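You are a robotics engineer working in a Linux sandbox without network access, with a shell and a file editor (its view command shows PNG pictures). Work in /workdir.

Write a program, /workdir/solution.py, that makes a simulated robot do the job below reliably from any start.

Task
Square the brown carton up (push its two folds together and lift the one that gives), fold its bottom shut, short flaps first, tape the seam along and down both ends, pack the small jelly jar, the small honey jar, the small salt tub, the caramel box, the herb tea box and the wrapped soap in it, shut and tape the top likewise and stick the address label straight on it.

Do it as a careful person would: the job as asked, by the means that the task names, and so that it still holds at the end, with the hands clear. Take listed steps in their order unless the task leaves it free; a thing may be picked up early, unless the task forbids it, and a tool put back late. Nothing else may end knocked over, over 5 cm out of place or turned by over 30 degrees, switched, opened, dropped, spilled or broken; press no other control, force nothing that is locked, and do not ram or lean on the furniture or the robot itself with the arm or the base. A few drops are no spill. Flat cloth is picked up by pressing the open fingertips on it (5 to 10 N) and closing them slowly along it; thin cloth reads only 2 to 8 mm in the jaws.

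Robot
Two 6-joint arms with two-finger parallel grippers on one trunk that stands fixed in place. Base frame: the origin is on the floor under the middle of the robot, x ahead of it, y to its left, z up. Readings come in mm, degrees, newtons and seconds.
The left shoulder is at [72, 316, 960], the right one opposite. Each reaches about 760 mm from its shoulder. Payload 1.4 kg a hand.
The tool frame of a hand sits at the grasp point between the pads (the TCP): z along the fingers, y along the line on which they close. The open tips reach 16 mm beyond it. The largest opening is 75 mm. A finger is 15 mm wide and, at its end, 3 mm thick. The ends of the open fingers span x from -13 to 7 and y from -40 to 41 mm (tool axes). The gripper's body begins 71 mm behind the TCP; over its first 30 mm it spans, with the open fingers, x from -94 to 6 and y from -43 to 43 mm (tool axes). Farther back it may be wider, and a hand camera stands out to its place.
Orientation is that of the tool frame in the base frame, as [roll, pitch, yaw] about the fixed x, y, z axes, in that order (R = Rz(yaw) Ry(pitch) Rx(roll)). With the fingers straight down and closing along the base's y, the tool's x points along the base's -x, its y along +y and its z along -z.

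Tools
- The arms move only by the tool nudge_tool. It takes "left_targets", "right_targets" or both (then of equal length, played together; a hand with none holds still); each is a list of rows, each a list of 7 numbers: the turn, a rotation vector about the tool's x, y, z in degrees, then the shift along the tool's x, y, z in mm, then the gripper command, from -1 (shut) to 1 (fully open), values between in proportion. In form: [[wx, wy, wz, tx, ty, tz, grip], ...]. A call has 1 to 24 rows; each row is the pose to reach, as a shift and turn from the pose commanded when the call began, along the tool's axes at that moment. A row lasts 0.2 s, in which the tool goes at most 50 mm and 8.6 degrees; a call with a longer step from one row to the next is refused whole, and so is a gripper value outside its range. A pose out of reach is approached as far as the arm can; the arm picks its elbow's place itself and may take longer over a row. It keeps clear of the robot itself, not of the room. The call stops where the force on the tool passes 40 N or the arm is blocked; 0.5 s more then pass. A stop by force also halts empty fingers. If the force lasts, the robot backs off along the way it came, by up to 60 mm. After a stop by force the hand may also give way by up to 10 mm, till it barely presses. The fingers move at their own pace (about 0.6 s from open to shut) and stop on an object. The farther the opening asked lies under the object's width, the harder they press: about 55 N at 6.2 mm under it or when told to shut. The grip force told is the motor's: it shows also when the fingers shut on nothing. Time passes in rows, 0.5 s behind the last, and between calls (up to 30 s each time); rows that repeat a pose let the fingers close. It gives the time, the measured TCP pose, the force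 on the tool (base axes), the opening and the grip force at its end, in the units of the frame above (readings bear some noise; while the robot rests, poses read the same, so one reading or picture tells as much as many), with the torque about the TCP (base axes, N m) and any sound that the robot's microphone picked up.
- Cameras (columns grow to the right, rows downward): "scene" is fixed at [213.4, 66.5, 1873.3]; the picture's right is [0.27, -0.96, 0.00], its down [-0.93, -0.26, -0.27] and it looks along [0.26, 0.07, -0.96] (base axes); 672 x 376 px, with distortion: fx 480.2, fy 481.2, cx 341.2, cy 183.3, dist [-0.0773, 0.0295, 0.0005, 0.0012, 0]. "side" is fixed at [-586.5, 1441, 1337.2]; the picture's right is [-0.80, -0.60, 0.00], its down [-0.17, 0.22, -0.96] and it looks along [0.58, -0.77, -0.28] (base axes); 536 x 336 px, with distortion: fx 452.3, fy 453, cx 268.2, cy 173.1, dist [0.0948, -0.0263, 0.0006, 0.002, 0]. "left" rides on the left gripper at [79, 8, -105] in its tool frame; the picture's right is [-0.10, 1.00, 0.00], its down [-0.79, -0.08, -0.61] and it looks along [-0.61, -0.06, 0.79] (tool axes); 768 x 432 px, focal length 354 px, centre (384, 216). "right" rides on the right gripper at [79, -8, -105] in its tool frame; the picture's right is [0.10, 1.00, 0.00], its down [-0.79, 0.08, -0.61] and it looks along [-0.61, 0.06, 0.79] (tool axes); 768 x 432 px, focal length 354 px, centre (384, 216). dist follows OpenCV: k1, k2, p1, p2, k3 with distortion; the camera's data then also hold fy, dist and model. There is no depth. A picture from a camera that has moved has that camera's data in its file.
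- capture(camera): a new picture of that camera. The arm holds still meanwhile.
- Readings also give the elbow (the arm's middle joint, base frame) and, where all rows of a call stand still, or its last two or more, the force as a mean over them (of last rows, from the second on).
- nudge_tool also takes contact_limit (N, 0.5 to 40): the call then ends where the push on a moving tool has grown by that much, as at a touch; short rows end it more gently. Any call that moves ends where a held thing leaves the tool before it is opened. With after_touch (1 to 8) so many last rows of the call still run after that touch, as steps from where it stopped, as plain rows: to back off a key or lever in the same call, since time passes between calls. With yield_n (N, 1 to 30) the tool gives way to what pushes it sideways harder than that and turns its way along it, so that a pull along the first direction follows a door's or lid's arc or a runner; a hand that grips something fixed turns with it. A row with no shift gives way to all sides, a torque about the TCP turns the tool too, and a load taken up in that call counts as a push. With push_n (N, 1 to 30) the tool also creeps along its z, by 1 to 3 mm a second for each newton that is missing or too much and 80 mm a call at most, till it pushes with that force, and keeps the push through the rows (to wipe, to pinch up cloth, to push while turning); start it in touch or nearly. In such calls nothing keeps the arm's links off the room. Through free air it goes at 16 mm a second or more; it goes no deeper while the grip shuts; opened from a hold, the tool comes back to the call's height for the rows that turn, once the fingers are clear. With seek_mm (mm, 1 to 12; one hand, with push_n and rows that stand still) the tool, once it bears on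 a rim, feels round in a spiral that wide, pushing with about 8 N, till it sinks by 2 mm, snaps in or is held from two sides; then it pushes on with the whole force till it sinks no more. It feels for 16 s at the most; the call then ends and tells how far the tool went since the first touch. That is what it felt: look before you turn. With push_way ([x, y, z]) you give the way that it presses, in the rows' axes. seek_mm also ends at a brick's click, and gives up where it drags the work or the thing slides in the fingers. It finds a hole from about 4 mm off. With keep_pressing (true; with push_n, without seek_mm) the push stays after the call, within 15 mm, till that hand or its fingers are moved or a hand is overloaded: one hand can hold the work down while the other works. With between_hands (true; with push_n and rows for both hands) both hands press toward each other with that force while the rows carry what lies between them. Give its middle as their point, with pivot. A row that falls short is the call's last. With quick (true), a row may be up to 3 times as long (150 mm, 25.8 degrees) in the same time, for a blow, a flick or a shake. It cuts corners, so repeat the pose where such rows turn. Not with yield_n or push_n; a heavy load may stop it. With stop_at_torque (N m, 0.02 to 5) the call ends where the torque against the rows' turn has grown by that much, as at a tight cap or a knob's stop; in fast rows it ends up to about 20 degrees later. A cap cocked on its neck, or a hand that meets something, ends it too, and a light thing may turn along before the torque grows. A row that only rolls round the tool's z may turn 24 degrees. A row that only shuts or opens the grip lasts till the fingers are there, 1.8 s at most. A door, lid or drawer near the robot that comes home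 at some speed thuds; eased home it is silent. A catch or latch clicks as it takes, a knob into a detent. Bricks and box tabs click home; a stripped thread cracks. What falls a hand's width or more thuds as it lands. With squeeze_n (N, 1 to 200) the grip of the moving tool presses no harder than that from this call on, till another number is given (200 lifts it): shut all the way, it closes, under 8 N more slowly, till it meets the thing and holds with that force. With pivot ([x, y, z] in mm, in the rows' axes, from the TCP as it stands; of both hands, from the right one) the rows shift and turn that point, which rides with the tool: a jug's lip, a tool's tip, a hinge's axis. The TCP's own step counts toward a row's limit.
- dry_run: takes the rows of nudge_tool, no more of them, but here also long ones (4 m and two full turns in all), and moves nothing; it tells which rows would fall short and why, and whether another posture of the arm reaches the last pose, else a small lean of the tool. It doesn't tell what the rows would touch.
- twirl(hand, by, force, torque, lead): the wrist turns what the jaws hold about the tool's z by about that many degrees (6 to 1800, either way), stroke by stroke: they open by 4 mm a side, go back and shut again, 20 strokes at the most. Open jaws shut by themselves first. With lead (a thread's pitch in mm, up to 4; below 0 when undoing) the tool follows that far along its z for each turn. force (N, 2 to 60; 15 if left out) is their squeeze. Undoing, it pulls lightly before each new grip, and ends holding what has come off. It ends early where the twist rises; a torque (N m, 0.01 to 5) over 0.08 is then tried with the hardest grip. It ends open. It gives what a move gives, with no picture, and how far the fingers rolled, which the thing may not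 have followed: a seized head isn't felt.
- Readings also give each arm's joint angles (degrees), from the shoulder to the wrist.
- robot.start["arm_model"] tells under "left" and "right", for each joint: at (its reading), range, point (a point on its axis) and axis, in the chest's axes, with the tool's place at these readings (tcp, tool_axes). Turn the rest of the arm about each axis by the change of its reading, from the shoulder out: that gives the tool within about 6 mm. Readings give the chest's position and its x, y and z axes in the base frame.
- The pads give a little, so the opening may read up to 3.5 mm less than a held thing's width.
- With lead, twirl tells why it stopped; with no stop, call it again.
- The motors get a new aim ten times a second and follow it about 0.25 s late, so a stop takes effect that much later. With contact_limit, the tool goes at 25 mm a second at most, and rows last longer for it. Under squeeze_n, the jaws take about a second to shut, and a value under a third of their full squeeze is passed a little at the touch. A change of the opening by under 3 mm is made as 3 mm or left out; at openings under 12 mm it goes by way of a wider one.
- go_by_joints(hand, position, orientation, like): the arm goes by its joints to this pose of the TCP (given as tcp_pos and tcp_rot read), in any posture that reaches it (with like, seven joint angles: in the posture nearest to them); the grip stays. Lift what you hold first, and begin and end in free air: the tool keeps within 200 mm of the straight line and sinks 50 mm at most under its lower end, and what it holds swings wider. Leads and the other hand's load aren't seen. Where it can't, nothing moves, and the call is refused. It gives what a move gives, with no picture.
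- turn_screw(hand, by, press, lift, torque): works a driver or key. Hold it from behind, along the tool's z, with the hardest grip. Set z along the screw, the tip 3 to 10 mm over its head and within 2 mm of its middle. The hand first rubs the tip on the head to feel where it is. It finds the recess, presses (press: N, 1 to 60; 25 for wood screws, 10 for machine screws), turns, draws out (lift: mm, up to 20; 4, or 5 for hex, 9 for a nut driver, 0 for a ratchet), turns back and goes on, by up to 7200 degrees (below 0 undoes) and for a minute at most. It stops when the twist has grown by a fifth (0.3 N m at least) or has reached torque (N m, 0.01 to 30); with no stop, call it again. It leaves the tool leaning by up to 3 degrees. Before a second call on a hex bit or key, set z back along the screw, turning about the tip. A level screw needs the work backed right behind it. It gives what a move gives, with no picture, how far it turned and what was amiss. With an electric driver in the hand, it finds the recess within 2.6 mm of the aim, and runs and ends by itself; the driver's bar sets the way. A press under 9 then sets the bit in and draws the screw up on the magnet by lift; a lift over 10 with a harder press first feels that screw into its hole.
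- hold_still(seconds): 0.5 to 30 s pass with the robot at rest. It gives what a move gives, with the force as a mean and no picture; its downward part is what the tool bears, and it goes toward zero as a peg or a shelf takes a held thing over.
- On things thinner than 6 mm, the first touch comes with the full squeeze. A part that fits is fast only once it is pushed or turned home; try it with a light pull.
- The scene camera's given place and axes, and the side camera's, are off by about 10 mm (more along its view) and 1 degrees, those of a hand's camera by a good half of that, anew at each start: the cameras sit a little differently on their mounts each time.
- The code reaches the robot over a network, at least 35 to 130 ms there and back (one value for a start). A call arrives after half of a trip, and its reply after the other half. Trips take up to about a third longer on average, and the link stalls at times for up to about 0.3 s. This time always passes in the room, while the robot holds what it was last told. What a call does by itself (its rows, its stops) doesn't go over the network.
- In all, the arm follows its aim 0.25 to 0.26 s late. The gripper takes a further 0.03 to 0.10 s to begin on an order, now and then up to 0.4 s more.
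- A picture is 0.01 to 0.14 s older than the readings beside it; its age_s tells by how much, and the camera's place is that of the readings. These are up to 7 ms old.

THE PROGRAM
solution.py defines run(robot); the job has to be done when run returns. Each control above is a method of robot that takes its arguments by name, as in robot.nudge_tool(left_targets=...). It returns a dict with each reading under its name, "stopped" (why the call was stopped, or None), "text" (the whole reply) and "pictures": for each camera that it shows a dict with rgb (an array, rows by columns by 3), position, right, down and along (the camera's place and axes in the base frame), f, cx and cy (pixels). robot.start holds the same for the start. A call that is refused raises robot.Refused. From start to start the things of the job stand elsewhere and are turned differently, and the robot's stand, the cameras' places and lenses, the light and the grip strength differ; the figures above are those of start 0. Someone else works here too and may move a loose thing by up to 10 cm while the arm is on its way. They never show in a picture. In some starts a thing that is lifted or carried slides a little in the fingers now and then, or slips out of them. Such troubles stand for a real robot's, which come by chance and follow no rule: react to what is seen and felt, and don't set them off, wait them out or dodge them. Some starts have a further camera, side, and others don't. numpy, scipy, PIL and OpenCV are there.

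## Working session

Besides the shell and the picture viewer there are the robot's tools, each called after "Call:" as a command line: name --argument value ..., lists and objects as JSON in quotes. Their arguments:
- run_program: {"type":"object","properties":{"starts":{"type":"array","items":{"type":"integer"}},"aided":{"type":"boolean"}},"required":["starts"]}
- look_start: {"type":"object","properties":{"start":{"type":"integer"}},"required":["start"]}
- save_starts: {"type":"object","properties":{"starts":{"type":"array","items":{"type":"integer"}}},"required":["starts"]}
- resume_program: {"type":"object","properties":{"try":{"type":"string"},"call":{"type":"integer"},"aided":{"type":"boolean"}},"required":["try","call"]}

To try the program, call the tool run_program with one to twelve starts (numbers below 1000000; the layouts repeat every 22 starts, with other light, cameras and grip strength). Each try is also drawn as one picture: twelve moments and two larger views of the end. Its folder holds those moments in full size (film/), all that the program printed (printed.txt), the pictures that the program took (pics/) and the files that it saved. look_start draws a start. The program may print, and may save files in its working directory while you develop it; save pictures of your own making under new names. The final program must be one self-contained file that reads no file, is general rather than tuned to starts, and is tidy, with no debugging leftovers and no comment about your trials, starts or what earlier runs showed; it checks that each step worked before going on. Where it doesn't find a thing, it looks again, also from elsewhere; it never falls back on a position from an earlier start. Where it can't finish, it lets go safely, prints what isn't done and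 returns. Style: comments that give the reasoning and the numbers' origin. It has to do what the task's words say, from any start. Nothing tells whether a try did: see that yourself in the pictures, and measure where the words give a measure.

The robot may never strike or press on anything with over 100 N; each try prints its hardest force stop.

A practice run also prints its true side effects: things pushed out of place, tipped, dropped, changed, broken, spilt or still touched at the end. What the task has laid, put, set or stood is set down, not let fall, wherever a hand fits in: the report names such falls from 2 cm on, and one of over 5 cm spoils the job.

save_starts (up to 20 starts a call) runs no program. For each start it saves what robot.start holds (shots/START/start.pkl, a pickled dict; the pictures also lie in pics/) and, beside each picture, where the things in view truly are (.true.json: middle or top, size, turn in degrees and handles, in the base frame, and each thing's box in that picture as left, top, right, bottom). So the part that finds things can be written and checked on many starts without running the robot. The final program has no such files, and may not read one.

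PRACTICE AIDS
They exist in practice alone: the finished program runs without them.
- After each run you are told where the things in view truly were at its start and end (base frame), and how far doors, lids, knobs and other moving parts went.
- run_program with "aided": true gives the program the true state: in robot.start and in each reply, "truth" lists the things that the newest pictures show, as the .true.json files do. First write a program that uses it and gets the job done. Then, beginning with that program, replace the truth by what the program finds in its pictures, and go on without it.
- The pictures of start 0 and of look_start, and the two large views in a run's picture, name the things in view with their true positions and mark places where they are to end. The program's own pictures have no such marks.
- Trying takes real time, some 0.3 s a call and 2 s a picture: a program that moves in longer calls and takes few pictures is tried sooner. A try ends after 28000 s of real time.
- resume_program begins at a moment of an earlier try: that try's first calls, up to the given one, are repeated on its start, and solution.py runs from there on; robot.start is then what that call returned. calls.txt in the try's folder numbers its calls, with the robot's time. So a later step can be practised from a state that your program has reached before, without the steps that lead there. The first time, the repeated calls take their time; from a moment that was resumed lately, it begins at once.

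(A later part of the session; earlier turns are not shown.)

```bash
cd /workdir; cat src/c_see.py
```

```text
# =====================================================================================
# Seeing. Things are unions of convex parts, and their outlines are fitted to colour edges.
# The same fit, with the arms' errors set free, calibrates the arms and the cameras.
# =====================================================================================
class View:
    """One picture, scaled so that the grey table reads (1, 1, 1), and its camera's place."""

    def __init__(self, picture, bot, arm=None):
        self.K = np.array([[picture['f'], 0, picture['cx']],
                           [0, picture.get('fy', picture['f']), picture['cy']], [0, 0, 1.0]])
        raw = np.asarray(picture['rgb'], np.uint8)
        if picture.get('dist') is not None:
            raw = cv2.undistort(raw, self.K, np.asarray(picture['dist'], float))
        self.raw, self.arm, self.maps = raw, arm, {}
        u, _, vt = np.linalg.svd(np.c_[picture['right'], picture['down'], picture['along']])
        self.told = np.asarray(picture['position'], float), u @ vt
        self.postures = [(a, a.joints(), a.gap) for a in bot.arms]
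        if arm:
            q = arm.joints()
            self.q, self.gap, self.torque = q - PLAY * arm.lag / STICTION, arm.gap, arm.torque(q, arm.push)
            p, R, _ = forward(arm.side, q)
            self.mount = R.T @ (self.told[0] - p), R.T @ self.told[1]
        self.error = arm.error if arm else bot.scene_error
        self.place()
        self.rgb = cv2.GaussianBlur(raw.astype(np.float32), (0, 0), 0.7) / self.table_grey()

    def pose(self, error):
        if not self.arm:
            return self.told[0] + error[:3], rv(error[3:]) @ self.told[1]
        p, R, _ = forward(self.arm.side, self.q + error[OFFSET] + error[FLEX] * self.torque)
        T, shift = self.arm.foot(error)
        return T @ (p + R @ (self.mount[0] + error[CAM_SHIFT])) + shift, T @ R @ rv(error[CAM_TURN]) @ self.mount[1]

    def place(self):
        """Takes up the present calibration, and marks what the robot itself hides."""
        self.eye, self.axes = self.pose(self.error)
        self.hidden = np.where(self.raw.max(-1) == 0, 1, 0).astype(np.uint8)
        for arm, q, gap in self.postures:
            middles, radii = arm.balls(q, gap)
            skip = HAND_BALLS if arm is self.arm else 0
            for pixel, depth, r in zip(*self.project(middles[skip:]), radii[skip:]):
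                if depth > 1.5 * r and abs(pixel).max() < 3000:
                    cv2.circle(self.hidden, tuple(map(int, pixel)), int(self.K[0, 0] * (r + 10) / depth), 1, -1)
        if self.arm:
            g = self.gap / 2
            finger = [(7, g - 2, 19), (7, g + 5, 19), (-12, g - 2, 17), (-26, g - 2, -20), (-92, g - 2, -50),
                      (8, g + 32, -50), (8, g + 32, -72), (8, g - 2, -72)]
            slides = [(x, y, z) for x in (8, -94) for y in (-g - 30, g + 30) for z in (-60, -72)]
            for part in (V(*finger), V(*finger) * V(1, -1, 1), V(*slides)):
                Q = (part - self.mount[0] - self.error[CAM_SHIFT]) @ self.mount[1] @ self.K.T
                fill(self.hidden, Q[:, :2] / Q[:, 2:])

    def project(self, points):
        Q = (points - self.eye) @ self.axes @ self.K.T
        return Q[..., :2] / np.maximum(Q[..., 2:], 1), Q[..., 2]

    def ray(self, pixels):
        return np.c_[pixels, np.ones(len(pixels))] @ np.linalg.inv(self.K).T @ self.axes.T

    def sample(self, image, points):
        """The picture's values at these points, and which of the points are in sight."""
        pixels, depth = self.project(points)
        height, width = self.hidden.shape
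        u, v = np.rint(np.clip(pixels, -1, 2000)).astype(int).T
        u, v = u.T, v.T
        seen = (depth > 30) & (u >= 0) & (v >= 0) & (u < width) & (v < height)
        u, v = u * seen, v * seen
        return image[v, u], seen & (self.hidden[v, u] == 0)

    def table_grey(self):
        x, y = np.meshgrid(np.arange(330, 760, 8.0), np.arange(-540, 640, 8.0))
        rgb, seen = self.sample(self.raw, np.c_[x.ravel(), y.ravel(), np.full(x.size, TABLE)])
        rgb = (rgb[seen] if seen.sum() > 150 else self.raw[::8, ::8].reshape(-1, 3)) + 1.0
        dull = rgb[(np.ptp(rgb, axis=1) < 0.22 * rgb.max(1)) & (rgb.max(1) > 50)]
        return np.median(dull if len(dull) > 30 else rgb, 0).astype(np.float32)

    def map(self, colour):
        """How well each pixel fits a colour class, from 0 to 1."""
        if colour not in self.maps:
            r, g, b = np.moveaxis(self.rgb, -1, 0)
            total = r + g + b + 0.3  # the constant keeps the grain of dark pixels out
            self.maps[colour] = colour((r - b) / total, (2 * g - r - b) / total, total / 3.3).astype(np.float32)
        return self.maps[colour]


def fill(image, pixels):
    hull = cv2.convexHull(np.clip(pixels * 4, -30000, 30000).astype(np.int32))
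    cv2.fillConvexPoly(image, hull, 1, shift=2)


def ramp(x, zero, one):
    return np.clip((x - zero) / (one - zero), 0, 1)


class Thing:
    """Something to be seen: x holds its pose, `spread` how far a fit may expect to move each entry."""
    spread = V(25, 25, 15)

    def __init__(self, name, colour, x=None):
        self.name, self.colour, self.x = name, colour, x
        self.support = 0.0  # the share of its visible outline that the last fit found
        self.found = 0  # the number of outline points that it found

    @property
    def p(self):
        return V(self.x[0], self.x[1], TABLE)

    def parts(self, x):
        raise NotImplementedError

    def bulk(self):
        """The parts that can hide other things."""
        return self.parts(self.x)

    def confirm(self, views, others, pose):
        """Fits the outline from this pose on, and tells whether enough of it was there."""
        self.x = pose
        fit(views, [self], others, reaches=(12, 8, 5, 3))
        return self.support > 0.45 and self.found > 15


def outline(view, thing, others):
    """Points every 5 px on the thing's outline: the corners they lie between, pixels, normals."""
    shape = view.hidden.shape
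    own, hidden = np.zeros(shape, np.uint8), view.hidden.copy()
    for other in others:
        if other is not thing and other.x is not None:
            for part in other.bulk():
                pixels, depth = view.project(part)
                if depth.min() > 20:
                    fill(hidden, pixels + 3 * unit(pixels - pixels.mean(0)))
    rows, first = [], 0
    for part in thing.parts(thing.x):
        pixels, depth = view.project(part)
        if depth.min() > 20:
            fill(own, pixels)
            hull = cv2.convexHull(pixels.astype(np.float32), returnPoints=False)[:, 0]
            for i, j in zip(hull, np.roll(hull, -1)):
                edge = pixels[j] - pixels[i]
                count = min(int(norm(edge) / 5 + 0.6), 200)
                if count:
                    t = (np.arange(count) + 0.5) / count
                    normal = unit(V(edge[1], -edge[0]))
                    # Even steps in the picture are uneven along the edge itself.
                    rows.append(np.c_[np.full((count, 2), (first + i, first + j)),
                                      t * depth[i] / (t * depth[i] + (1 - t) * depth[j]),
                                      pixels[i] + t[:, None] * edge, np.tile(normal, (count, 1))])
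        first += len(part)
    rows = np.concatenate(rows) if rows else np.zeros((0, 7))
    rows = rows[(rows[:, 3:5] > 6).all(1) & (rows[:, 3:5] < V(*shape[::-1]) - 7).all(1)]
    u, v = np.rint(rows[:, 3:5] + 2.5 * rows[:, 5:]).astype(int).T
    return rows[(own[v, u] == 0) & (hidden[v, u] == 0)], hidden


def find_edges(image, hidden, rows, reach):
    """For each outline point, how far out along its normal the colour steps down, and how much."""
    half = max(2.0, reach / 3)
    steps = np.arange(-reach - half, reach + half + 0.01, half / 4)
    grid = (rows[:, None, 3:5] + rows[:, None, 5:] * steps[:, None]).astype(np.float32)
    values = cv2.remap(image, grid[..., 0], grid[..., 1], cv2.INTER_LINEAR)
    blind = cv2.remap(hidden, grid[..., 0], grid[..., 1], cv2.INTER_NEAREST, borderValue=1)
    window = np.lib.stride_tricks.sliding_window_view
    drop = window(values, 9, 1) @ V(1, 1, 1, 1, 0, -1, -1, -1, -1) / 4 * (window(blind, 9, 1).max(-1) == 0)
    steps = steps[4:-4]
    k = (drop * (1 - 0.3 * abs(steps) / reach)).argmax(1)
    i, inner = np.arange(len(k)), k.clip(1, len(steps) - 2)
    a, b, c = drop[i, inner - 1], drop[i, inner], drop[i, inner + 1]
    offset = steps[inner] + half / 4 * np.clip(0.5 * (a - c) / np.minimum(a - 2 * b + c, -1e-6), -1, 1)
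    return offset, b * (k == inner)


SCENE_SPREAD = V(8, 8, 15, 0.8, 0.8, 0.8)  # the scene camera is told to about 10 mm and 1 degree
SHAKE = V(1, 1, 1, 0.15, 0.15, 0.15)  # what calibration leaves of one picture's own error


def fit(views, things, others=(), reaches=(12, 8, 5, 3, 3), calibrate=False, spread=None):
    """Gauss-Newton fit of the things' poses, with the edges searched ever nearer (px)."""
    cameras = {v.arm: v.error for v in views} if calibrate else {}
    errors = list(cameras.values())
    shakes = [np.zeros(6) for _ in views]
    for t in things:
        t.x = np.array(t.x, float)
    unknown = errors + [t.x for t in things] + shakes
    sigma = np.concatenate([arm.spread if arm else SCENE_SPREAD for arm in cameras]
                           + [t.spread if spread is None else spread for t in things] + [SHAKE] * len(views))
    first = dict(zip(map(id, unknown), np.cumsum([0] + [len(u) for u in unknown])))
    prior = np.concatenate([arm.usual if arm else np.zeros(6) for arm in cameras] + unknown[len(errors):])

    def columns(u):
        return slice(first[id(u)], first[id(u)] + len(u))

    for reach in reaches:
        H, g = np.diag(sigma ** -2.0), (prior - np.concatenate(unknown)) / sigma ** 2
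        points = [np.concatenate(t.parts(t.x)) for t in things]
        slopes = [np.stack([(np.concatenate(t.parts(t.x + 0.1 * d)) - P) / 0.1 for d in np.eye(len(t.x))], -1)
                  for t, P in zip(things, points)]
        counts = np.zeros((len(things), 2))
        for view, shake in zip(views, shakes):
            eye, axes = view.pose(view.error)
            view.eye, view.axes = eye + shake[:3], rv(shake[3:]) @ axes
            if calibrate:
                moved = [view.pose(view.error + 0.01 * d) for d in np.eye(len(view.error))]
                sway = np.array([np.r_[e - eye, rotvec(a @ axes.T)] for e, a in moved]).T / 0.01
            for thing, P, dP, count in zip(things, points, slopes, counts):
                rows, hidden = outline(view, thing, others)
                if len(rows) < 3:
                    continue
                zoom = view.K[0, 0] / norm(thing.p - view.eye)  # px per mm
                offset, drop = find_edges(view.map(thing.colour), hidden, rows, max(3, reach * min(1, 1.5 * zoom)))
                i, j, t = rows[:, 0].astype(int), rows[:, 1].astype(int), rows[:, 2:3]
                sight = P[i] * (1 - t) + P[j] * t - view.eye
                n = rows[:, 5:]
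                pull = np.c_[n, -(n * rows[:, 3:5]).sum(1)] @ view.K @ view.axes.T / (sight @ view.axes[:, 2:])
                J = np.zeros((len(rows), len(prior)))
                J[:, columns(thing.x)] = np.einsum('ni,nik->nk', pull, dP[i] * (1 - t[..., None]) + dP[j] * t[..., None])
                J[:, columns(shake)] = -np.c_[pull, np.radians(np.cross(sight, pull))]
                if calibrate:
                    J[:, columns(view.error)] = J[:, columns(shake)] @ sway
                scale = max(1.0, reach / 3)
                weight = ramp(drop, 0.15, 0.45) / (scale ** 2 + offset ** 2)
                H += J.T @ (J * weight[:, None])
                g += J.T @ (weight * offset)
                count += ((drop > 0.2) & (abs(offset) < 2)).sum(), len(rows)
        step = np.linalg.solve(H, g)
        for u in unknown:
            u += step[columns(u)]
    for arm in filter(None, cameras):
        arm.recalibrate()
    for view in views:
        view.eye, view.axes = view.pose(view.error)
    doubt = np.sqrt(np.diag(np.linalg.inv(H)))
    for thing, (found, tried) in zip(things, counts):
        thing.found, thing.support, thing.doubt = int(found), found / max(tried, 1), doubt[columns(thing.x)]


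def search(views, probes, xs, ys, yaws, taken=()):
    """Scores poses on a grid by probes: groups of (points in the thing's axes, colour, wanted 1 or 0).

    Each group gives the mean agreement over all sightings of its points; the worst group counts most.
    """
    poses = np.stack(np.meshgrid(xs, ys, yaws, indexing='ij'), -1).reshape(-1, 3).astype(float)
    along = toward(poses[:, 2])[:, None]
    score = np.ones(len(poses))
    for box in taken:
        score *= block_distance(poses * LEVEL + Z * box[0][2], box) > 12
    alive = np.nonzero(score)[0]
    for points, colour, wanted in probes if len(alive) else ():
        world = (poses[alive, None] * LEVEL + along[alive] * points[:, :1]
                 + np.cross(Z, along[alive]) * points[:, 1:2] + Z * (TABLE + points[:, 2:]))
        total, count = 0.0, 0.0
        for view in views:
            value, seen = view.sample(view.map(colour), world)
            total += ((value if wanted else 1 - value) * seen).sum(1)
            count += seen.sum(1)
        score[alive] *= total / (count + 0.3 * len(points))
        keep = score[alive] > 0.25 * score[alive].max()
        score[alive[~keep]] = 0
        alive = alive[keep]
        if not len(alive):
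            break
    return poses, score


def grid(xs, ys, zs):
    return np.stack(np.meshgrid(xs, ys, zs, indexing='ij'), -1).reshape(-1, 3).astype(float)


def find_mount(arm, views):
    """Where the camera sits on the hand, from the two open fingertips.

    They are what stays dark in all pictures. Their ends lie at (4.3, +-39, 16) in tool axes.
    """
    grey = np.sort([v.rgb.mean(-1) for v in views], 0)[-1]
    dark = (grey < 0.5 * (np.percentile(grey[300:350, 150:620], 20) + np.median(grey[110:150, 220:550])))
    count, labels = cv2.connectedComponents(dark.astype(np.uint8))
    tips = []
    for x0, x1 in ((220, 384), (384, 550)):
        finger = np.bincount(labels[260:300, x0:x1].ravel(), minlength=count + 1)[1:].argmax() + 1
        ys, xs = np.nonzero(labels[:, x0:x1] == finger)
        if len(ys):
            tips.append((x0 + xs[ys <= ys.min() + 2].mean(), ys.min() - 1.0, 1))
    if len(tips) == 2:
        view = views[0]
        rays = unit(V(*tips) @ np.linalg.inv(view.K).T @ view.mount[1].T)
        across = [np.eye(3) - np.outer(r, r) for r in rays]
        ends = [V(4.3, k * (view.gap / 2 + 1.5), 16) for k in (-1, 1)]
        eye = np.linalg.solve(sum(across), sum(A @ e for A, e in zip(across, ends)))
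        if norm(eye - view.mount[0]) < 40 and max(norm(A @ (e - eye)) for A, e in zip(across, ends)) < 1.5:
            arm.error[CAM_SHIFT] = arm.usual[CAM_SHIFT] = eye - view.mount[0]
            arm.spread[CAM_SHIFT] = 0.7
            return True
    return False
```

```bash
cd /workdir; cat src/d_things.py src/e_survey.py
```

```text
# =====================================================================================
# The things of the job. Sizes are measured; colour classes take
# warm = (r - b) / sum, green = (2 g - r - b) / sum and the brightness, all against the table.
# =====================================================================================
def card(warm, green, bright):
    return ramp(warm, 0.04, 0.18)


def lit_card(warm, green, bright):
    return np.clip(warm * bright / 0.22, 0, 1.3)


def brown(warm, green, bright):
    return np.minimum(ramp(warm, 0.05, 0.11), ramp(abs(green), 0.11, 0.07))


def vivid(warm, green, bright):
    return ramp(np.hypot(warm, green), 0.03, 0.17)


def grey(warm, green, bright):
    return np.minimum(ramp(np.hypot(warm, green), 0.07, 0.035), ramp(bright, 1.7, 1.3))


def gold(warm, green, bright):
    return np.minimum(ramp(warm, 0.07, 0.13), ramp(green, 0.045, 0.085))


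def amber(warm, green, bright):
    return np.minimum(ramp(warm, 0.15, 0.25), ramp(green, -0.03, 0.01))


def orange(warm, green, bright):
    return np.minimum(ramp(warm, 0.22, 0.3), ramp(abs(green + 0.07), 0.09, 0.05))


def red(warm, green, bright):
    return ramp(green, -0.12, -0.22)


def blue(warm, green, bright):
    return ramp(warm, -0.05, -0.16)


def leaf(warm, green, bright):
    return ramp(green - warm, 0.03, 0.13)


def white(warm, green, bright):
    return np.minimum(ramp(bright, 0.95, 1.65), ramp(np.hypot(warm, green), 0.13, 0.07))


def dark(warm, green, bright):
    return np.minimum(ramp(bright, 0.9, 0.7), ramp(warm, 0.0, -0.06))


LONG, SHORT, FLAP, CARD = 220.0, 150.0, 76.0, 4.0
RIM = {'a': 47.0, 'n': 50.5}  # the flaps' creases over the walls' middle: short and long flaps
FLAPS = ('a+', 'a-', 'n+', 'n-')


class Carton(Thing):
    """x: the walls' middle (2), the long walls' heading, the walls' angle (90 is square), 4 flap angles.

    a runs along the long walls and n across them; a flap is named by the side that it hangs on.
    Lying, it rests on a long wall, with the flaps at work toward the robot; otherwise they are on top.
    """
    spread = V(25, 25, 10, 10, 15, 15, 15, 15)

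    def __init__(self, x, state):
        super().__init__('carton', card, np.array(x, float))
        self.state = state  # 'lying', 'on flaps' or 'upright'

    def placed(self, x):
        """The middle and the axes: along the long walls, across them, toward the flaps at work."""
        a = toward(x[2])
        if self.state == 'lying':
            return V(x[0], x[1], TABLE + CARD + SHORT / 2 * sind(x[3])), a, Z, np.cross(a, Z)
        return V(x[0], x[1], TABLE + RIM['n'] + (FLAP if self.state == 'on flaps' else CARD)), a, np.cross(Z, a), Z

    def panels(self, x):
        """Blocks for the walls, the flaps at work and the other flaps."""
        middle, a, n, w = self.placed(x)
        d = n * sind(x[3]) + a * cosd(x[3])
        walls, flaps, lower = [], [], []
        for key, angle in zip(FLAPS, x[4:]):
            sign, rim = (1 if key[1] == '+' else -1), RIM[key[0]]
            run, length, shift = (d, SHORT, a * LONG / 2) if key[0] == 'a' else (a, LONG, d * SHORT / 2)
            out = np.cross(run, w)
            out = out * np.sign(out @ shift) * sign
            wall = middle + sign * shift + out * CARD / 2
            walls.append(block(wall, (length / 2, rim, CARD / 2), np.c_[run, w, out]))
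            for group, up, t in ((flaps, w, angle), (lower, -w, 90 * (self.state == 'upright'))):
                reach, face = up * cosd(t) - out * sind(t), up * sind(t) + out * cosd(t)
                hinge = wall + up * rim - out * CARD / 2
                group.append(block(hinge + reach * FLAP / 2 + face * CARD / 2,
                                   (length / 2 - 3, FLAP / 2, CARD / 2), np.c_[run, reach, face]))
        return walls, flaps, lower

    def parts(self, x):
        return [corners(b) for group in self.panels(x) for b in group]

    def blocks(self):
        return sum(self.panels(self.x), [])


class Sheet(Thing):
    """The upper faces of the flat carton. Its cut edges lie in shadow, so these give the sharper outline."""
    spread = V(40, 40, 10)

    def parts(self, x):
        a = toward(x[2])  # to the right; the short wall lies on the left and slopes down to its fold
        faces = []
        for u0, u1, w0, w1 in ((-185, -35, -47, 47), (-35, 185, -50.5, 50.5), (-182, -39, 47, 123),
                               (-182, -39, -123, -47), (-31, 181, 50.5, 126.5), (-31, 181, -126.5, -50.5)):
            faces.append(np.array([V(x[0], x[1], TABLE + 13 + min(u + 35, 0) * 0.035) + a * u + np.cross(Z, a) * w
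                                   for u in (u0, u1) for w in (w0, w1)]))
        return faces

    def blocks(self):
        return [block(self.p + Z * 7, (185, 127, 7), rot(Z, self.x[2]))]


def find_flat_carton(views):
    inside = grid(np.linspace(-165, 165, 6), np.linspace(-108, 108, 4), [10])
    outside = np.r_[grid((-205, 205), (-90, 0, 90), [5]), grid(np.linspace(-150, 150, 4), (-147, 147), [5])]
    poses, score = search(views, [(inside, card, 1), (outside, card, 0)],
                          np.arange(250, 720, 12), np.arange(-350, 400, 12), np.arange(-150, -29, 6))
    if score.max() > 0.25:
        return Sheet('flat carton', lit_card, poses[score.argmax()])


def ring(radius, z, count=8):
    return toward(np.arange(count) * 360 / count) * radius + Z * z


def local(x, points):
    """Points given in a thing's own axes (heights over the table), in the base frame."""
    return V(x[0], x[1], TABLE) + np.asarray(points, float) @ rot(Z, x[2]).T


# Length, width and height, whether it is round, the colour of its top and that of its sides.
GOODS = {'herb tea box': (V(50, 50, 64), False, leaf, leaf), 'jelly jar': (V(52, 52, 62), True, gold, red),
         'salt tub': (V(50, 50, 60), True, brown, blue), 'caramel box': (V(52, 40, 60), False, vivid, orange),
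         'honey jar': (V(52, 52, 62), True, gold, amber), 'soap': (V(54, 42, 34), False, white, None)}


class Item(Thing):
    yaws = (0,)

    def __init__(self, name):
        self.size, self.round, self.top, self.side = GOODS[name]
        super().__init__(name, vivid if self.side else white)

    def solid(self, x):
        length, width, height = self.size
        if self.round:
            return local(x, np.r_[ring(width / 2, 0, 20), ring(width / 2, height - 12, 20), ring(24, height, 20)])
        return local(x, grid((-length / 2, length / 2), (-width / 2, width / 2), (0, height)))

    def parts(self, x):
        # The soap's sides are as grey as the table: only its top stands out.
        return [self.solid(x) if self.side else self.solid(x)[1::2]]

    def bulk(self):
        return [self.solid(self.x)]

    def blocks(self):
        return [block(self.p + Z * self.size[2] / 2, self.size / 2, rot(Z, self.x[2]))]

    def probes(self):
        height = self.size[2]
        return [(ring(13, height, 6), self.top, 1), (ring(50, height), self.top, 0), (ring(60, 0), grey, 1)] \
            + [(ring(20, 12), self.side, 1)] * bool(self.side)

    def confirm(self, views, others, pose):
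        trials = []
        for turn in (0,) if self.round else range(0, 90 if self.size[0] == self.size[1] else 180, 30):
            super().confirm(views, others, pose + Z * turn)
            trials.append((self.support, self.found, self.x))
        self.support, self.found, self.x = max(trials, key=lambda t: t[0])
        return self.support > 0.45 and self.found > 15


class Gun(Thing):
    """x: the middle of the handle and the heading from there toward the roller. It lies on its side."""
    AXIS = 29.0  # the height of its middle plane
    yaws = np.arange(0, 360, 8)

    def __init__(self, x=None):
        super().__init__('tape gun', vivid, x)

    def parts(self, x):
        handle = np.r_[grid((-55, 69), (-12, 12), (17, 43)), grid((-55, 69), (-8, 8), (13, 47))]
        return [local(x, handle), local(x, np.r_[ring(53.5, 4, 24), ring(53.5, 55, 24)] + V(132, 25, 0))]

    def bulk(self):
        return self.parts(self.x) + [local(self.x, grid((190, 247), (-46, 0), (4, 54)))]

    def blocks(self):
        return [block(local(self.x, middle), half, rot(Z, self.x[2])) for middle, half in
                (((10, 0, 29), (66, 12, 17)), ((133, 20, 29), (54, 59, 29)), ((215, -23, 29), (33, 24, 29)))]

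    def probes(self):
        return [(grid((-45, 0, 45), [0], [38]), red, 1), (ring(22, 54, 6) + V(133, 25, 0), red, 1),
                (np.r_[grid((-45, 0, 45), (-30, 30), [38]), ring(47, 54) + V(133, 25, 0)], red, 0)]


class Label(Thing):
    """x: the label's middle on its feeder, and the heading from its free end to its far end."""
    HEIGHT = 75.0
    yaws = np.arange(-60, 61, 8)

    def __init__(self):
        super().__init__('label', white)

    def parts(self, x):
        return [local(x, grid((-57, 57), (-38, 38), [self.HEIGHT]))]

    def bulk(self):
        return [corners(b) for b in self.blocks()]

    def blocks(self):
        return [block(local(self.x, (26, 0, 37.5)), (59, 60, 37.5), rot(Z, self.x[2])),
                block(local(self.x, (-40, 0, 74)), (17, 38, 1), rot(Z, self.x[2]))]

    def probes(self):
        return [(grid((-50, -15, 15, 50), (-30, 30), [self.HEIGHT]), white, 1),
                (np.r_[grid((-5, 30, 65), (-49, 49), [self.HEIGHT]), grid([70], (-25, 0, 25), [self.HEIGHT])], dark, 1)]


class Board(Thing):
    """The card of instructions, 410 x 300, which leans back by 30 degrees. x: its foot's middle and facing."""
    yaws = np.arange(-16, 17, 4)
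    LEAN = rot(Y, 30)

    def __init__(self):
        super().__init__('instruction board', brown)

    def face(self, points):
        return V(*[(0, -u, w) for u, w in points]) @ self.LEAN.T + Z * 8

    def parts(self, x):
        return [local(x, self.face([(u, w) for u in (-205, 205) for w in (0, 300)]))]

    def blocks(self):
        return [block(local(self.x, self.face([(0, 150)])[0] + X * 40), (40, 205, 150), rot(Z, self.x[2]) @ self.LEAN)]

    def probes(self):
        drawn = [(u + d, w) for u, w in ((-152, 213), (-52, 222), (48, 226), (148, 228), (-150, 128), (-52, 138),
                                         (48, 120), (-100, 32), (100, 62)) for d in (-15, 15)]
        blank = [(u, w) for u in (-105, 0, 100) for w in (130, 225)] + [(u, w) for u in (-150, -50, 50, 150)
                                                                        for w in (90, 178)] + [(0, 50), (150, 135)]
        return [(self.face(drawn), brown, 1), (self.face(blank), brown, 0)]

    def bulk(self):
        return []

    def confirm(self, views, others, pose):
        self.x = pose
        return self.score > 0.3


def locate(views, thing, others, near=None, within=130):
    """Searches the table, or the part round `near`, and fits the best match. Tells whether it is convincing."""
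    step = 10
    xs, ys = (np.arange(230, 960, step), np.arange(-650, 800, step)) if near is None else \
        (np.arange(c - within, c + within + 1, step) for c in near[:2])
    poses, score = search(views, thing.probes(), xs, ys, thing.yaws,
                          [b for o in others if o is not thing and o.x is not None for b in o.blocks()])
    before = thing.x
    for _ in range(3):
        pose, thing.score = poses[score.argmax()], score.max()
        if thing.score < 0.03:
            break
        if thing.confirm(views, others, pose):
            return True
        score = score * (norm((poses - pose) * LEVEL) > 40)
    thing.x = before
    return False


def find_fence(views):
    """The y at which the grey table ends on the right. A fence may stand right there."""
    ys = np.arange(-440, -800, -10.0)
    points = grid(np.arange(430, 800, 20), ys, [TABLE]).reshape(-1, len(ys), 3)
    sightings = [view.sample(view.map(grey), points) for view in views]
    share = sum((value * seen).sum(0) for value, seen in sightings) / (sum(seen.sum(0) for _, seen in sightings) + 1)
    return ys[np.cumsum(share - 0.45).argmax()]
# =====================================================================================
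# Looking round. The hands take pictures of the flat carton from very different postures:
# as it must come out at one place in all of them, they tell each arm's errors.
# =====================================================================================
# Postures of the right hand, which the left one takes mirrored: TCP, then lean ahead, lean aside, spin, yaw.
REST = (240, -330, 990, 5, 0, 0, 0)
NEAR, FAR = (310, -350, 975, -6, 0, 0, -8), (400, -320, 960, 5, 10, -35, 0)
WIDE, WIDE_FAR = (310, -500, 990, 0, 0, 0, -35), (420, -480, 980, 10, 0, -20, -20)  # the left side has no fence
SIDEWAYS, AHEAD, ROLLED = (350, -290, 935, 0, 40, 30, 0), (290, -300, 980, 40, -10, 20, 0), (340, -300, 950, 40, 20, 100, 0)
ACROSS, OVER, BEYOND = (350, -30, 910, 30, 40, -30, 0), (330, -40, 920, 20, -20, 30, 0), (490, -40, 950, 40, 10, 90, 0)
ROUND = ((WIDE, NEAR), (WIDE_FAR, FAR), (SIDEWAYS, ACROSS), (ROLLED, OVER), (ROLLED, BEYOND), (AHEAD, ROLLED),
         (OVER, ROLLED), (BEYOND, AHEAD), (ACROSS, SIDEWAYS), (NEAR, REST))


def posture(arm, numbers):
    x, y, z, ahead, aside, spin, yaw = numbers
    return V(x, y * arm.side, z), tool(ahead, aside * arm.side, spin * arm.side, yaw * arm.side)


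def rest(bot, *arms, grip=None):
    """Takes the hands out of the way of the work and of the scene camera."""
    for arm in arms or bot.arms:
        if norm(arm.aim[0] - posture(arm, REST)[0]) > 5:
            bot.go(arm, *posture(arm, REST), grip)


def look_round(bot):
    views = []
    for pair in ((REST, REST),) + ROUND:
        moved = [arm for arm, new in zip(bot.arms, pair) if norm(arm.aim[0] - posture(arm, new)[0]) > 5]
        bot.move_both(*[(*posture(arm, new), 1) for arm, new in zip(bot.arms, pair)], by_joints=True)
        views += [bot.look(arm) for arm in moved + [None] * (not views)]
    return views


def calibrate(bot, views, things, reaches):
    fit(views, things, bot.things, reaches, calibrate=True)
    for view in views:
        view.place()


def survey(bot, views):
    for arm in bot.arms:
        find_mount(arm, [v for v in views if v.arm is arm])
    for view in views:
        view.place()
    bot.carton = find_flat_carton(views[:5])
    if bot.carton is None:
        raise Failed('the flat carton is not to be seen')
    bot.things = [bot.carton]
    calibrate(bot, views, bot.things, (40, 30, 20, 12))
    calibrate(bot, views, bot.things, (8, 5, 3))
    bot.board, bot.gun, bot.label, bot.items = Board(), Gun(), Label(), [Item(name) for name in GOODS]
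    for thing in [bot.board, bot.gun, bot.label] + bot.items:
        locate(views, thing, bot.things)
        bot.things.append(thing)
    calibrate(bot, views, [t for t in bot.things if t is not bot.board and t.x is not None], (4, 3, 3))
    bot.fence = find_fence(views)
    bot.room.append(block((600, bot.fence - 100, 1000), (900, 100, 1000)))
```

```bash
cd /workdir; cat dev/hooks.py dev/m.py dev/off.py build.py; cat runs/056_start6/calls.txt | tail -5; ls runs/056_start6/pics | wc -l; ls runs/056_start5/pics | wc -l
```

```text
# ---------------- dev hooks (never in the final file) ----------------
import pickle,glob,sys,time,os,json,traceback
np.set_printoptions(precision=1,suppress=True,linewidth=200)
_log=open('log.txt','w',buffering=1) if os.path.basename(os.getcwd())[:3].isdigit() else sys.stdout
def LOG(*a): print(*a,file=_log)
DEV={'n':0,'truth':{},'tn':{},'pics':[]}
_call=Bot.call
def _c(self,name,**kw):
    r=_call(self,name,**kw); DEV['n']+=1
    if name=='capture':
        for t in r.get('truth',[]): DEV['truth'][t['name']]=t; DEV['tn'][t['name']]=DEV['n']
        DEV['pics'].append(dict(n=DEV['n'],cam=kw['camera'],pic={k:v for k,v in r['pictures'][kw['camera']].items() if k!='rgb'},r={k:v for k,v in r.items() if k not in('pictures','text')},
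            arms={a.name:{k:(np.copy(getattr(a,k)) if k in('lag','error') else getattr(a,k)) for k in('lag','error','load','push','held')} for a in self.arms},scene_error=self.scene_error.copy(),stage=DEV.get('stage'),things=[(type(t).__name__,t.name,getattr(t,'state',None),None if t.x is None else np.copy(t.x)) for t in self.things]))
    ex=[l for l in r['text'].split('\n') if any(w in l for w in('heard','leant','out of reach','slip','left the'))]
    if r.get('stopped') or ex: LOG('   !',DEV['n'],r.get('stopped') or '',' '.join(ex)[:200])
    return r
Bot.call=_c
def _who():
    f=sys._getframe(2); o=[]
    while f and len(o)<2:
        if f.f_code.co_name not in('move','move_both','play','_p','<listcomp>','<lambda>'): o.append(f'{f.f_code.co_name}')
        f=f.f_back
    return '<'.join(o)
_play=Bot.play
def _p(self,plans,**kw):
    clear={a:self.clearance(a,np.array([r[0] for r in pl]),(pl[-1][1]+1)*37.5,self.room+[b for t in self.things if t.x is not None and t.name in('instruction board','label') for b in t.blocks()],True).min() for a,pl in plans.items()}
    ok=_play(self,plans,**kw)
    LOG(f"#{DEV['n']} t{self.reading['clock']:.0f} {_who()}",*[f"| {a.name[0]} {a.at(TIP).round().astype(int)} e{(a.pose()[0]-a.aim[0]).round().astype(int)} f{a.felt(a.push[1] if a.push is not None else TIP).round(1)} g{a.gap:.0f}"+(f' CLEAR{clear[a]:.0f}' if clear[a]<5 else '') for a in plans])
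    return ok
Bot.play=_p
NAMES={'herb tea box':'herb tea box','jelly jar':'small jelly jar','salt tub':'small salt tub','caramel box':'caramel box','honey jar':'small honey jar','soap':'wrapped soap','label':'address label','tape gun':'red tape gun'}
def err(t,T):
    u=T.get(NAMES.get(t.name))
    if t.name=='flat carton' and 'brown carton' in T: u=T['brown carton']; return t.x-np.r_[(V(*u['centre'])+toward(u['yaw'])*75)[:2],u['yaw']]
    if u is None or t.x is None: return None
    if t.name=='tape gun': return np.r_[t.x[:2]-u['handles'][0][:2],wrap(t.x[2]-u['yaw'])]
    if t.name=='label': return np.r_[t.x[:2]-u['centre'][:2],wrap(t.x[2]-u['yaw']-90)]
    return np.r_[t.x[:2]-u['centre'][:2],0 if t.round else wrap(t.x[2]-u['yaw'],90 if 'tea' in t.name else 180)]
def ctruth(fresh=3):
    T={k:t for k,t in DEV['truth'].items() if DEV['tn'][k]>DEV['n']-fresh}; o=''
    for k in ('brown carton','brown carton inside'):
        if k in T: t=T[k]; o+=f" {k[6:7]}{k[13:15]} {[int(v) for v in t.get('centre',t.get('top'))]} yaw {t.get('yaw')} tilt {t.get('tilt')};"
    for k,t in sorted(T.items(),key=lambda kt:kt[0].split()[::-1]):
        if 'now' in t: o+=' '+''.join(w[0] for w in k.split()[2:4])+f"={t['now']:.0f}"
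    return o
def st(bot,cam='scene'): bot.call('capture',camera=cam); LOG('      TRUE',ctruth(1))
def save(bot,name):
    robot,bot.robot,r=bot.robot,None,bot.reading; bot.reading=None
    pickle.dump((DEV['n'],r['clock'],r['left_tcp_pos'],r['right_tcp_pos'],DEV['truth']),open(f'ck_{name}.key','wb'))
    arms=[{k:v for k,v in a.__dict__.items() if k!='bot'} for a in bot.arms]
    def flat(v):
        if isinstance(v,Thing): return ('THING',id(v),type(v).__name__,{k:(('FN',x.__name__) if callable(x) else x) for k,x in v.__dict__.items()})
        if isinstance(v,Arm): return ('ARM',v.name)
        return [flat(x) for x in v] if isinstance(v,list) else v
    pickle.dump((arms,{k:flat(v) for k,v in bot.__dict__.items() if k not in('left','right','arms','robot','reading')}),open(f'ck_{name}.pkl','wb'))
    bot.robot,bot.reading=robot,r; LOG(f'CKPT {name} call {DEV["n"]} t {r["clock"]:.0f}')
def load(bot,f):
    arms,rest_=pickle.load(open(f,'rb')); made={}
    for a,d in zip(bot.arms,arms): a.__dict__.update(d)
    def un(v):
        if isinstance(v,tuple) and len(v) and isinstance(v[0],str):
            if v[0]=='FN': return globals()[v[1]]
            if v[0]=='ARM': return getattr(bot,v[1])
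            if v[0]=='THING':
                if v[1] not in made: t=made[v[1]]=object.__new__(globals()[v[2]]); t.__dict__.update({k:un(x) for k,x in v[3].items()})
                return made[v[1]]
        return [un(x) for x in v] if isinstance(v,list) else v
    bot.__dict__.update({k:un(v) for k,v in rest_.items()})
def restore(bot):
    r=bot.reading
    if r['clock']<1: return None
    for f in sorted(glob.glob('/workdir/runs/*/ck_*.key'))[::-1]:
        n,c,l,rr,T=pickle.load(open(f,'rb'))
        if abs(c-r['clock'])<.3 and norm(V(*l)-r['left_tcp_pos'])<1 and norm(V(*rr)-r['right_tcp_pos'])<1:
            load(bot,f[:-3]+'pkl'); DEV['n']=n; DEV['truth']=T; DEV['tn']={k:-99 for k in T}; LOG('restored',f); return os.path.basename(f)[3:-4]
    raise Exception('no checkpoint')
def stages(robot,steps):
    bot=Bot(robot); at=restore(bot)
    try:
        for name,f in steps:
            if at and name!=at: continue
            at=None; DEV['stage']=name; save(bot,name); f(bot)
        save(bot,'end'); print('DONE',round(bot.reading['clock']))
    except Exception as e:
        LOG('FAILED',DEV['stage'],traceback.format_exc()[-900:] if not isinstance(e,Failed) else e); print('FAILED',DEV['stage'],repr(e)[:200])
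    pickle.dump(DEV['pics'],open('pics.pkl','wb'))
def report(bot):
    for t in bot.things:
        e=err(t,DEV['truth']); LOG('   ',t.name,None if t.x is None else t.x.round(),'err',e,round(t.support,2),t.found)
def s_survey(bot):
    survey(bot,look_round(bot)); report(bot); LOG('fence',bot.fence,bot.scene_error)
def run(robot): stages(robot,[('survey',s_survey)])
"""offline harness"""
import glob,pickle,sys,os,time,json
exec('\n'.join(open(f).read() for f in sorted(glob.glob('/workdir/src/*.py'))+['/workdir/dev/hooks.py']))
sys.path.insert(0,'/workdir'); from mont import mont
class Fake: pass
def blank():
    r=Fake(); r.start=pickle.load(open('/workdir/shots/17/start.pkl','rb')); return Bot(r)
def folder(run,s): return f'/workdir/runs/{int(run):03d}_start{s}'
def state(run,s,ck):
    b=blank(); load(b,f'{folder(run,s)}/ck_{ck}.pkl'); return b
def pictures(run,s,pick=lambda L:True,raw=False,b=None):
    """views as the program had them; raw: without calibration"""
    d=folder(run,s); b=b or blank(); views=[]; T={}
    for L in pickle.load(open(d+'/pics.pkl','rb')):
        if not pick(L): continue
        b.reading=L['r']
        for a in b.arms:
            a.__dict__.update({k:v for k,v in L['arms'][a.name].items() if k!='error'})
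            if not raw: a.error[:]=L['arms'][a.name]['error']; a.recalibrate()
        if not raw: b.scene_error[:]=L['scene_error']
        v=View(dict(L['pic'],rgb=cv2.imread(f"{d}/pics/{L['n']:03d}_{L['cam']}.png")[:,:,::-1].copy()),b,getattr(b,L['cam'],None)); v.L=L; views.append(v)
        T.update({t['name']:t for t in L['r'].get('truth',[])})
    return b,views,T
def draw(v,things,others=()):
    im=np.clip(v.rgb*120,0,255).astype(np.uint8)[:,:,::-1].copy(); im[v.hidden>0]=im[v.hidden>0]//2+V(60,0,0).astype(np.uint8)
    for t in things:
        if t.x is None: continue
        rows,h=outline(v,t,others)
        if len(rows):
            o,d=find_edges(v.map(t.colour),h,rows,3)
            for r,o,d in zip(rows,o,d): cv2.circle(im,tuple(np.rint(r[3:5]).astype(int).tolist()),1,(0,255,0) if d>.2 and abs(o)<2 else (0,0,255),-1)
    return im[::-1,::-1].copy() if v.arm else im
"""build.py [dev main file]: solution.py = src/*.py (+ dev hooks + main)"""
import glob,sys
s='\n\n\n'.join(open(f).read().strip() for f in sorted(glob.glob('/workdir/src/*.py')))+'\n'
if sys.argv[1:]: s+='\n\n'+open('/workdir/dev/hooks.py').read()+'\n'+open(sys.argv[1]).read()
compile(s,'solution.py','exec'); open('/workdir/solution.py','w').write(s); print(s.count('\n'),'lines')
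28 29.8 s capture
29 29.9 s capture
30 32.7 s nudge_tool
31 32.7 s capture
32 32.8 s capture
50
50
```

```bash
cd /workdir; wc -c dev/job.py dev/fl2.py dev/fl3.py dev/flaps.py dev/fl4.py dev/opt.py dev/tp.py dev/lib.py dev/ex.py runs/0{31,44,46,47,49,51,53,54}_start17/solution.py; cat dev/job.py
```

```text
 9128 dev/job.py
 3390 dev/fl2.py
 3648 dev/fl3.py
 6464 dev/flaps.py
 2964 dev/fl4.py
 6339 dev/opt.py
 2263 dev/tp.py
 5173 dev/lib.py
 2470 dev/ex.py
 1069 runs/031_start17/solution.py
  207 runs/044_start17/solution.py
  180 runs/046_start17/solution.py
 1203 runs/047_start17/solution.py
  688 runs/049_start17/solution.py
 1110 runs/051_start17/solution.py
  807 runs/053_start17/solution.py
  853 runs/054_start17/solution.py
47956 total
from ex import *
from opt import *
CAP=V(-3,-10,2)
def prep17(b):
    L,R=b.L,b.R
    b.obst['feeder']=(V(570,335,757),V(75,55,39),np.eye(3)); b.obst['gun']=(V(590,-310,749),V(154,63,29),rot(Z,45))
    b.move(L,V(433,266,900),tool(),1,joint=True,tag=''); b.snap('left'); b.move(L,V(433,266,850),tag=''); b.snap('left')
    pickplace(b,L,V(*truth(b,'small jelly jar')['centre'])+Z*10,V(330,560,762))
    b.move(R,V(485,-30,800),tool(15),1,joint=True,pt=TIP,tag=''); b.move(R,V(485,-30,732),pt=TIP,step=20,tag='')
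    b.move(R,f=V(0,0,-4),pt=TIP,n=2,tag=''); b.move(R,V(455,-130,732),f=V(0,-2,-4),pt=TIP,step=15,tag=''); b.move(R,V(455,-130,800),f=0*X,pt=TIP,step=20,tag=''); st(b)
def square(b):
    L,R=b.L,b.R
    c=V(*truth(b,'brown carton inside')['top']); yl=c[1]+110; x=c[0]+45
    def fold(th): return V(x,yl-220-150*cosd(th),724+150*sind(th))
    def diag(th): return unit(V(0,220+150*cosd(th),-150*sind(th)))
    b.move(L,V(x,yl+20,780),tool(5,-35),-1,joint=True,pt=TIP,tag=''); b.move(R,V(x,yl-390,780),tool(5,0),-1,joint=True,pt=TIP,tag='')
    both(b,V(x,yl+15,725),V(x,yl-385,722),None,None,tag='')
    both(b,V(x,yl+3,725),V(x,yl-373,722),V(0,-3,-2),V(0,3,-1),tag='')
    both(b,None,None,V(0,-12,-3),V(0,12,-1),tag=''); both(b,None,V(x,yl-373,745),None,V(0,12,0),tag='')
    for f in (16,20,24,28):
        both(b,None,None,V(0,-f,-3),V(0,f,0),tag=''); st(b)
        if truth(b,'brown carton left wall')['now']>4: print('opened at',f); break
    for th,f in ((13,16),(22,14),(32,12),(45,9),(60,7),(75,5),(90,4),(100,3)):
        d=diag(th)
        both(b,None,fold(th)+V(0,-4,-10),V(0,-f*d[1],-1),d*f,n=4,tag='',Rl=tool(5,-max(35,th-62)),Rr=tool(5+th/5,-th/10))
    st(b)
    b.play({R:R.plan([(fold(th)+V(0,-4,-10),None,None,0*X) for th in (85,70,55,40)]+[(fold(40)+V(0,-30,40),)],pt=TIP,step=15)},tag=''); st(b)
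    th=truth(b,'brown carton left wall')['now']
    b.move(R,fold(th)+V(0,-30,40),tool(15,35),1,pt=CAP,tag=''); b.move(R,fold(th)+V(0,-4,4),pt=CAP,step=15,tag='')
    for th,f in ((60,5),(75,4),(90,3)):
        d=diag(th); both(b,None,fold(th)+V(0,-4,4),V(0,-f*d[1],-1),d*f,n=4,tag='',ptr=CAP)
    both(b,None,fold(105)+V(0,-4,4),V(0,-1,-1),V(0,1,-7),n=4,ptr=CAP,tag=''); st(b)
    b.move(L,V(x,yl+90,850),tool(5,-30),f=0*X,pt=TIP,tag='')
    b.play({R:R.plan([(fold(th)+V(0,-4,4),tool(22,35),None,V(0,0,-8)) for th in (120,135)],pt=CAP,step=10)}); st(b)
    b.call('hold_still',seconds=25)
    b.play({R:R.plan([(fold(th)+V(0,-4,4),None,None,V(0,0,0)) for th in (120,105,90)]+[(fold(85)+V(0,-50,60),)],pt=CAP,step=10)},tag=''); st(b)
def tip_up(b,c,r,zc,h,dx=0):
    """c: middle of the walls; pinch r in front of it, end with the middle at height zc"""
    L,R=b.L,b.R; p=c-X*r
    for a,k in ((L,1),(R,-1)):
        b.move(a,p+V(0,k*150,100),tool(20,-48*k),-1,joint=True,pt=TIP,tag='')
    both(b,p+Y*135,p-Y*135,None,None,n=6,tag='')
    both(b,p+Y*117,p-Y*117,None,None,tag=''); both(b,None,None,V(0,-5.5,0),V(0,5.5,0)); st(b)
    for t,z in ((.33,.6),(.66,.85),(1,1)):
        q=p+(V(c[0]+dx,c[1],h)-p)*V(t,t,z)
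        both(b,q+Y*117,q-Y*117,None,None,n=7,tag=''); st(b)
    q=V(c[0]+dx,c[1],zc+r)
    both(b,q+Y*117,q-Y*117,None,None,n=5); st(b)
    both(b,None,None,0*X,0*X,tag=''); both(b,q+Y*150,q-Y*150,None,None,tag=''); st(b)
def carton(b):
    for c in ('scene','left','right'):
        if c!='scene': b.snap(c)
        for k in ('brown carton left wall','brown carton right wall','brown carton'):
            if any(t['name']==k for t in b.r['truth']): truth(b,k); b.mem['t'+k]=b.n
        if all(b.mem.get('t'+k,-9)>b.n-3 for k in ('brown carton left wall','brown carton right wall','brown carton')): break
    cl,cr,cf=[V(*b.mem[k]['centre']) for k in ('brown carton left wall','brown carton right wall','brown carton')]
    C=(cl+cr)/2; a=unit((cl-cr)*V(1,1,0)); d=unit((cf-C)*V(1,1,0))
    if a[1]<0: a=-a
    if d[0]<0: d=-d
    return C,a,d
def az(v): return np.degrees(np.arctan2(v[1],v[0]))

def short_flaps(b,tops=(0,30,60,90,110,130),g=.3):
    L,R=b.L,b.R
    C,a,d=carton(b); yaw=az(a)-90; print(C,a,d)
    def P(k,t,r=60,o=5): return C+k*110*a+Z*47+r*(Z*cosd(t)-k*a*sind(t))+o*(k*a*cosd(t)+Z*sind(t))
    def T(k): return tool(0,-30*k,-90*k,yaw)
    for h,k in((L,1),(R,-1)): b.move(h,P(k,0,60,40),T(k),g,joint=True,pt=TIP,tag='')
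    for t in tops:
        both(b,P(1,t),P(-1,t),None,None,n=4,tag=None if t>80 else ''); st(b)
    b.snap('left'); b.save('short')
    both(b,P(1,90,60,20),P(-1,90,60,20),None,None,n=4,tag='');  both(b,P(1,30,80,30),P(-1,30,80,30),None,None,n=4,tag=''); st(b)
def pp(b):
    b.snap('scene'); print('    ',[(t['name'][13:14],[int(v) for v in t['centre']],t.get('now',(t.get('tilt'),t.get('yaw')))) for t in b.r['truth'] if t['name'] in('brown carton','brown carton left wall','brown carton right wall')])
def park(b,a):
    k=-SIDE[a.h]; b.move(a,V(250,k*420,1000),tool(0,0,0,0),joint=True,tag='')
def stand(b,c,a,C,az1=35,tau=30):
    """tube lying with wall middle c, long axis a (pointing left); right hand takes the right flap"""
    R=b.R; m=np.cross(Z,a); F0=np.c_[a,m,Z]
    T=F0.T@tool(90-tau,0,0,az(a)-90); g=V(-110,113,15)
    a1=V(cosd(az1),sind(az1),0); F1=np.c_[a1,Z,np.cross(a1,Z)]
    b.move(R,c+F0@(g+V(0,30,90)),tool(45,0,0,az(a)-90),0.2,joint=True,tag='')
    b.move(R,c+F0@(g+V(0,30,12)),F0@T,joint=True,tag=''); b.move(R,c+F0@g,step=10,tag='in')
    b.play({R:R.plan([(None,None,-1)],n=5)},squeeze_n=200); R.load=(1.2,T.T@(-g))
    v=rotvec(F1@F0.T); way=[]
    for t in (0,.2,.4,.6,.8,1):
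        F=rv(v*t)@F0; low=127*abs(F[2,1])+77*abs(F[2,2])+112*abs(F[2,0])
        p=c+(C-c)*t; p[2]=720+low+25; way.append((p+F@g,F@T))
    b.play({R:R.plan(way,step=25,turn=5)},tag='flip'); pp(b)
    p=V(C[0],C[1],720+127)+F1@g
    R.load=None; b.move(R,p,step=8,tag='down'); pp(b)

def let_go(b,a,back=40):
    b.play({a:a.plan([(None,None,0)],n=4)},tag=''); b.move(a,a.aim[0]+Z*back,tag='')
def box(b,cams=('scene','left','right')):
    """standing carton from the truth"""
    for c in cams:
        b.snap(c); T={t['name'][13:]:t for t in b.r['truth'] if t['name'].startswith('brown carton')}
        if '' in T or 'inside' in T: break
    t=T.get('',T.get('inside')); yaw=t['yaw']; a=V(cosd(yaw),sind(yaw),0)
    th=[T[k]['now'] if k!='back wall' else 180-T[k]['now'] for k in('left wall','right wall','back wall') if k in T]; th=th[0] if th else 90
    if '' in T:
        F=V(*T['']['centre']); up=-1 if F[2]<800 else 1; C=F+75*(rot(Z,up*th)@a)
    else: C=V(*t['top'][:2],847 if t['top'][2]>880 else 777)
    B=Box(C,(yaw+45)%180-45); B.th=th; print('     box',C.round(),B.az,th); return B
def normal(B,k,t): e=B.side(k)[0]; return -(e*cosd(t)+Z*sind(t))
def angs(keys,t,rest):
    return [t if k in keys else r for k,r in zip(('a+','a-','n+','n-'),rest)]
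def fold2(b,B,keys,top,f,rest,r=55,along=(0,0),g=-1):
    L,R=b.L,b.R; ts=(0,45,90,top); T={}
    for a,k,al in zip((L,R),keys,along):
        e=B.side(k)[0]; b.obst['half']=(B.C-e*(200-3)+Z*150,V(200,300,300),np.c_[e,np.cross(Z,e),Z])
        T[a]=best(b,a,[B.on(k,0,100,30,al)]+[B.on(k,t,r,3,al) for t in ts],[B.boxes(angs(keys,t,rest)) for t in (0,)+ts],prefer=-Z,other=None,gap=(g+1)*37.5); del b.obst['half']
    A=list(zip((L,R),keys,along))
    b.play({a:a.plan([(B.on(k,0,100,30,al),T[a],g)],pt=TIP,joint=True) for a,k,al in A},tag='')
    b.play({a:a.plan([(B.on(k,0,r,20,al),)],pt=TIP,n=2) for a,k,al in A},tag='')
    def go(t0,t1,f,tag='',o=3):
        b.play({a:sum([[a.plan([(B.on(k,t,r,o,al),None,None,normal(B,k,t)*f*min(1,(t+10)/40))],pt=TIP,n=1)[0]] for t in np.linspace(t0,t1,int(abs(t1-t0)/10)+1)],[]) for a,k,al in A},tag=tag)
    return go
def tip_angle(a,B,k):
    e,H,_=B.side(k); v=a.p+a.R@TIP-H; return np.degrees(np.arctan2(-v@e,v[2])),np.hypot(v@e,v[2])
def fold(b,a,B,k,top,f,rest,r=60,al=0,fmax=12,T=None,log=False):
    ts=(0,45,90,top); t=rest[('a+','a-','n+','n-').index(k)]
    if T is None: T=best(b,a,[B.on(k,0,100,30,al)]+[B.on(k,t,r,3,al) for t in ts],[B.boxes(angs((k,),t,rest)) for t in (0,)+ts],prefer=-Z)
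    b.play({a:a.plan([(B.on(k,t,105,30,al),T,-1)],pt=TIP,joint=True)+a.plan([(B.on(k,t,r,20,al),T,-1)],pt=TIP,n=1)*2},tag='')
    for i in range(9):
        t1=min(top,t+40)
        b.play({a:[a.plan([(B.on(k,u,r,3,al),None,None,normal(B,k,u)*f*min(1,(u+10)/40))],pt=TIP,n=1)[0] for u in np.linspace(t,t1,5)[1:]]},tag='')
        m,rr=tip_angle(a,B,k); print(f'   fold {k} aim {t1:.0f} at {m:.0f} r {rr:.0f} f {f} felt',a.felt(TIP))
        if log: st(b)
        if m>top-8: return True
        if m<t1-10: f=min(fmax,f+1.5)
        t=max(0,m)
def unfold(b,a,B,k,t0,r=60,al=0):
    b.play({a:[a.plan([(B.on(k,u,rr,o,al),None,None,0*X)],pt=TIP,n=1)[0] for u,rr,o in((t0-15,r,3),(90,r,3),(70,r,8),(60,r,35),(60,r+10,75))]},tag='')
def hold_flap(b,a,B,k,rest,al=0):
    e,H,_=B.side(k); p=B.on(k,0,62,0,al); w=np.cross(Z,e)
    C=np.array([frame(-Z*cosd(t)+w*sind(t),y=s*e) for t in range(-50,51,10) for s in (1,-1)])
    T=best(b,a,[p+Z*45,p],[B.boxes(angs((k,),None,rest))]*2,pt=0*X,gap=40,C=C,prefer=-Z)
    b.move(a,p+Z*55,T,0.1,joint=True,tag=''); b.move(a,p,step=20,tag=''); b.play({a:a.plan([(None,None,-1)],n=3)})
```

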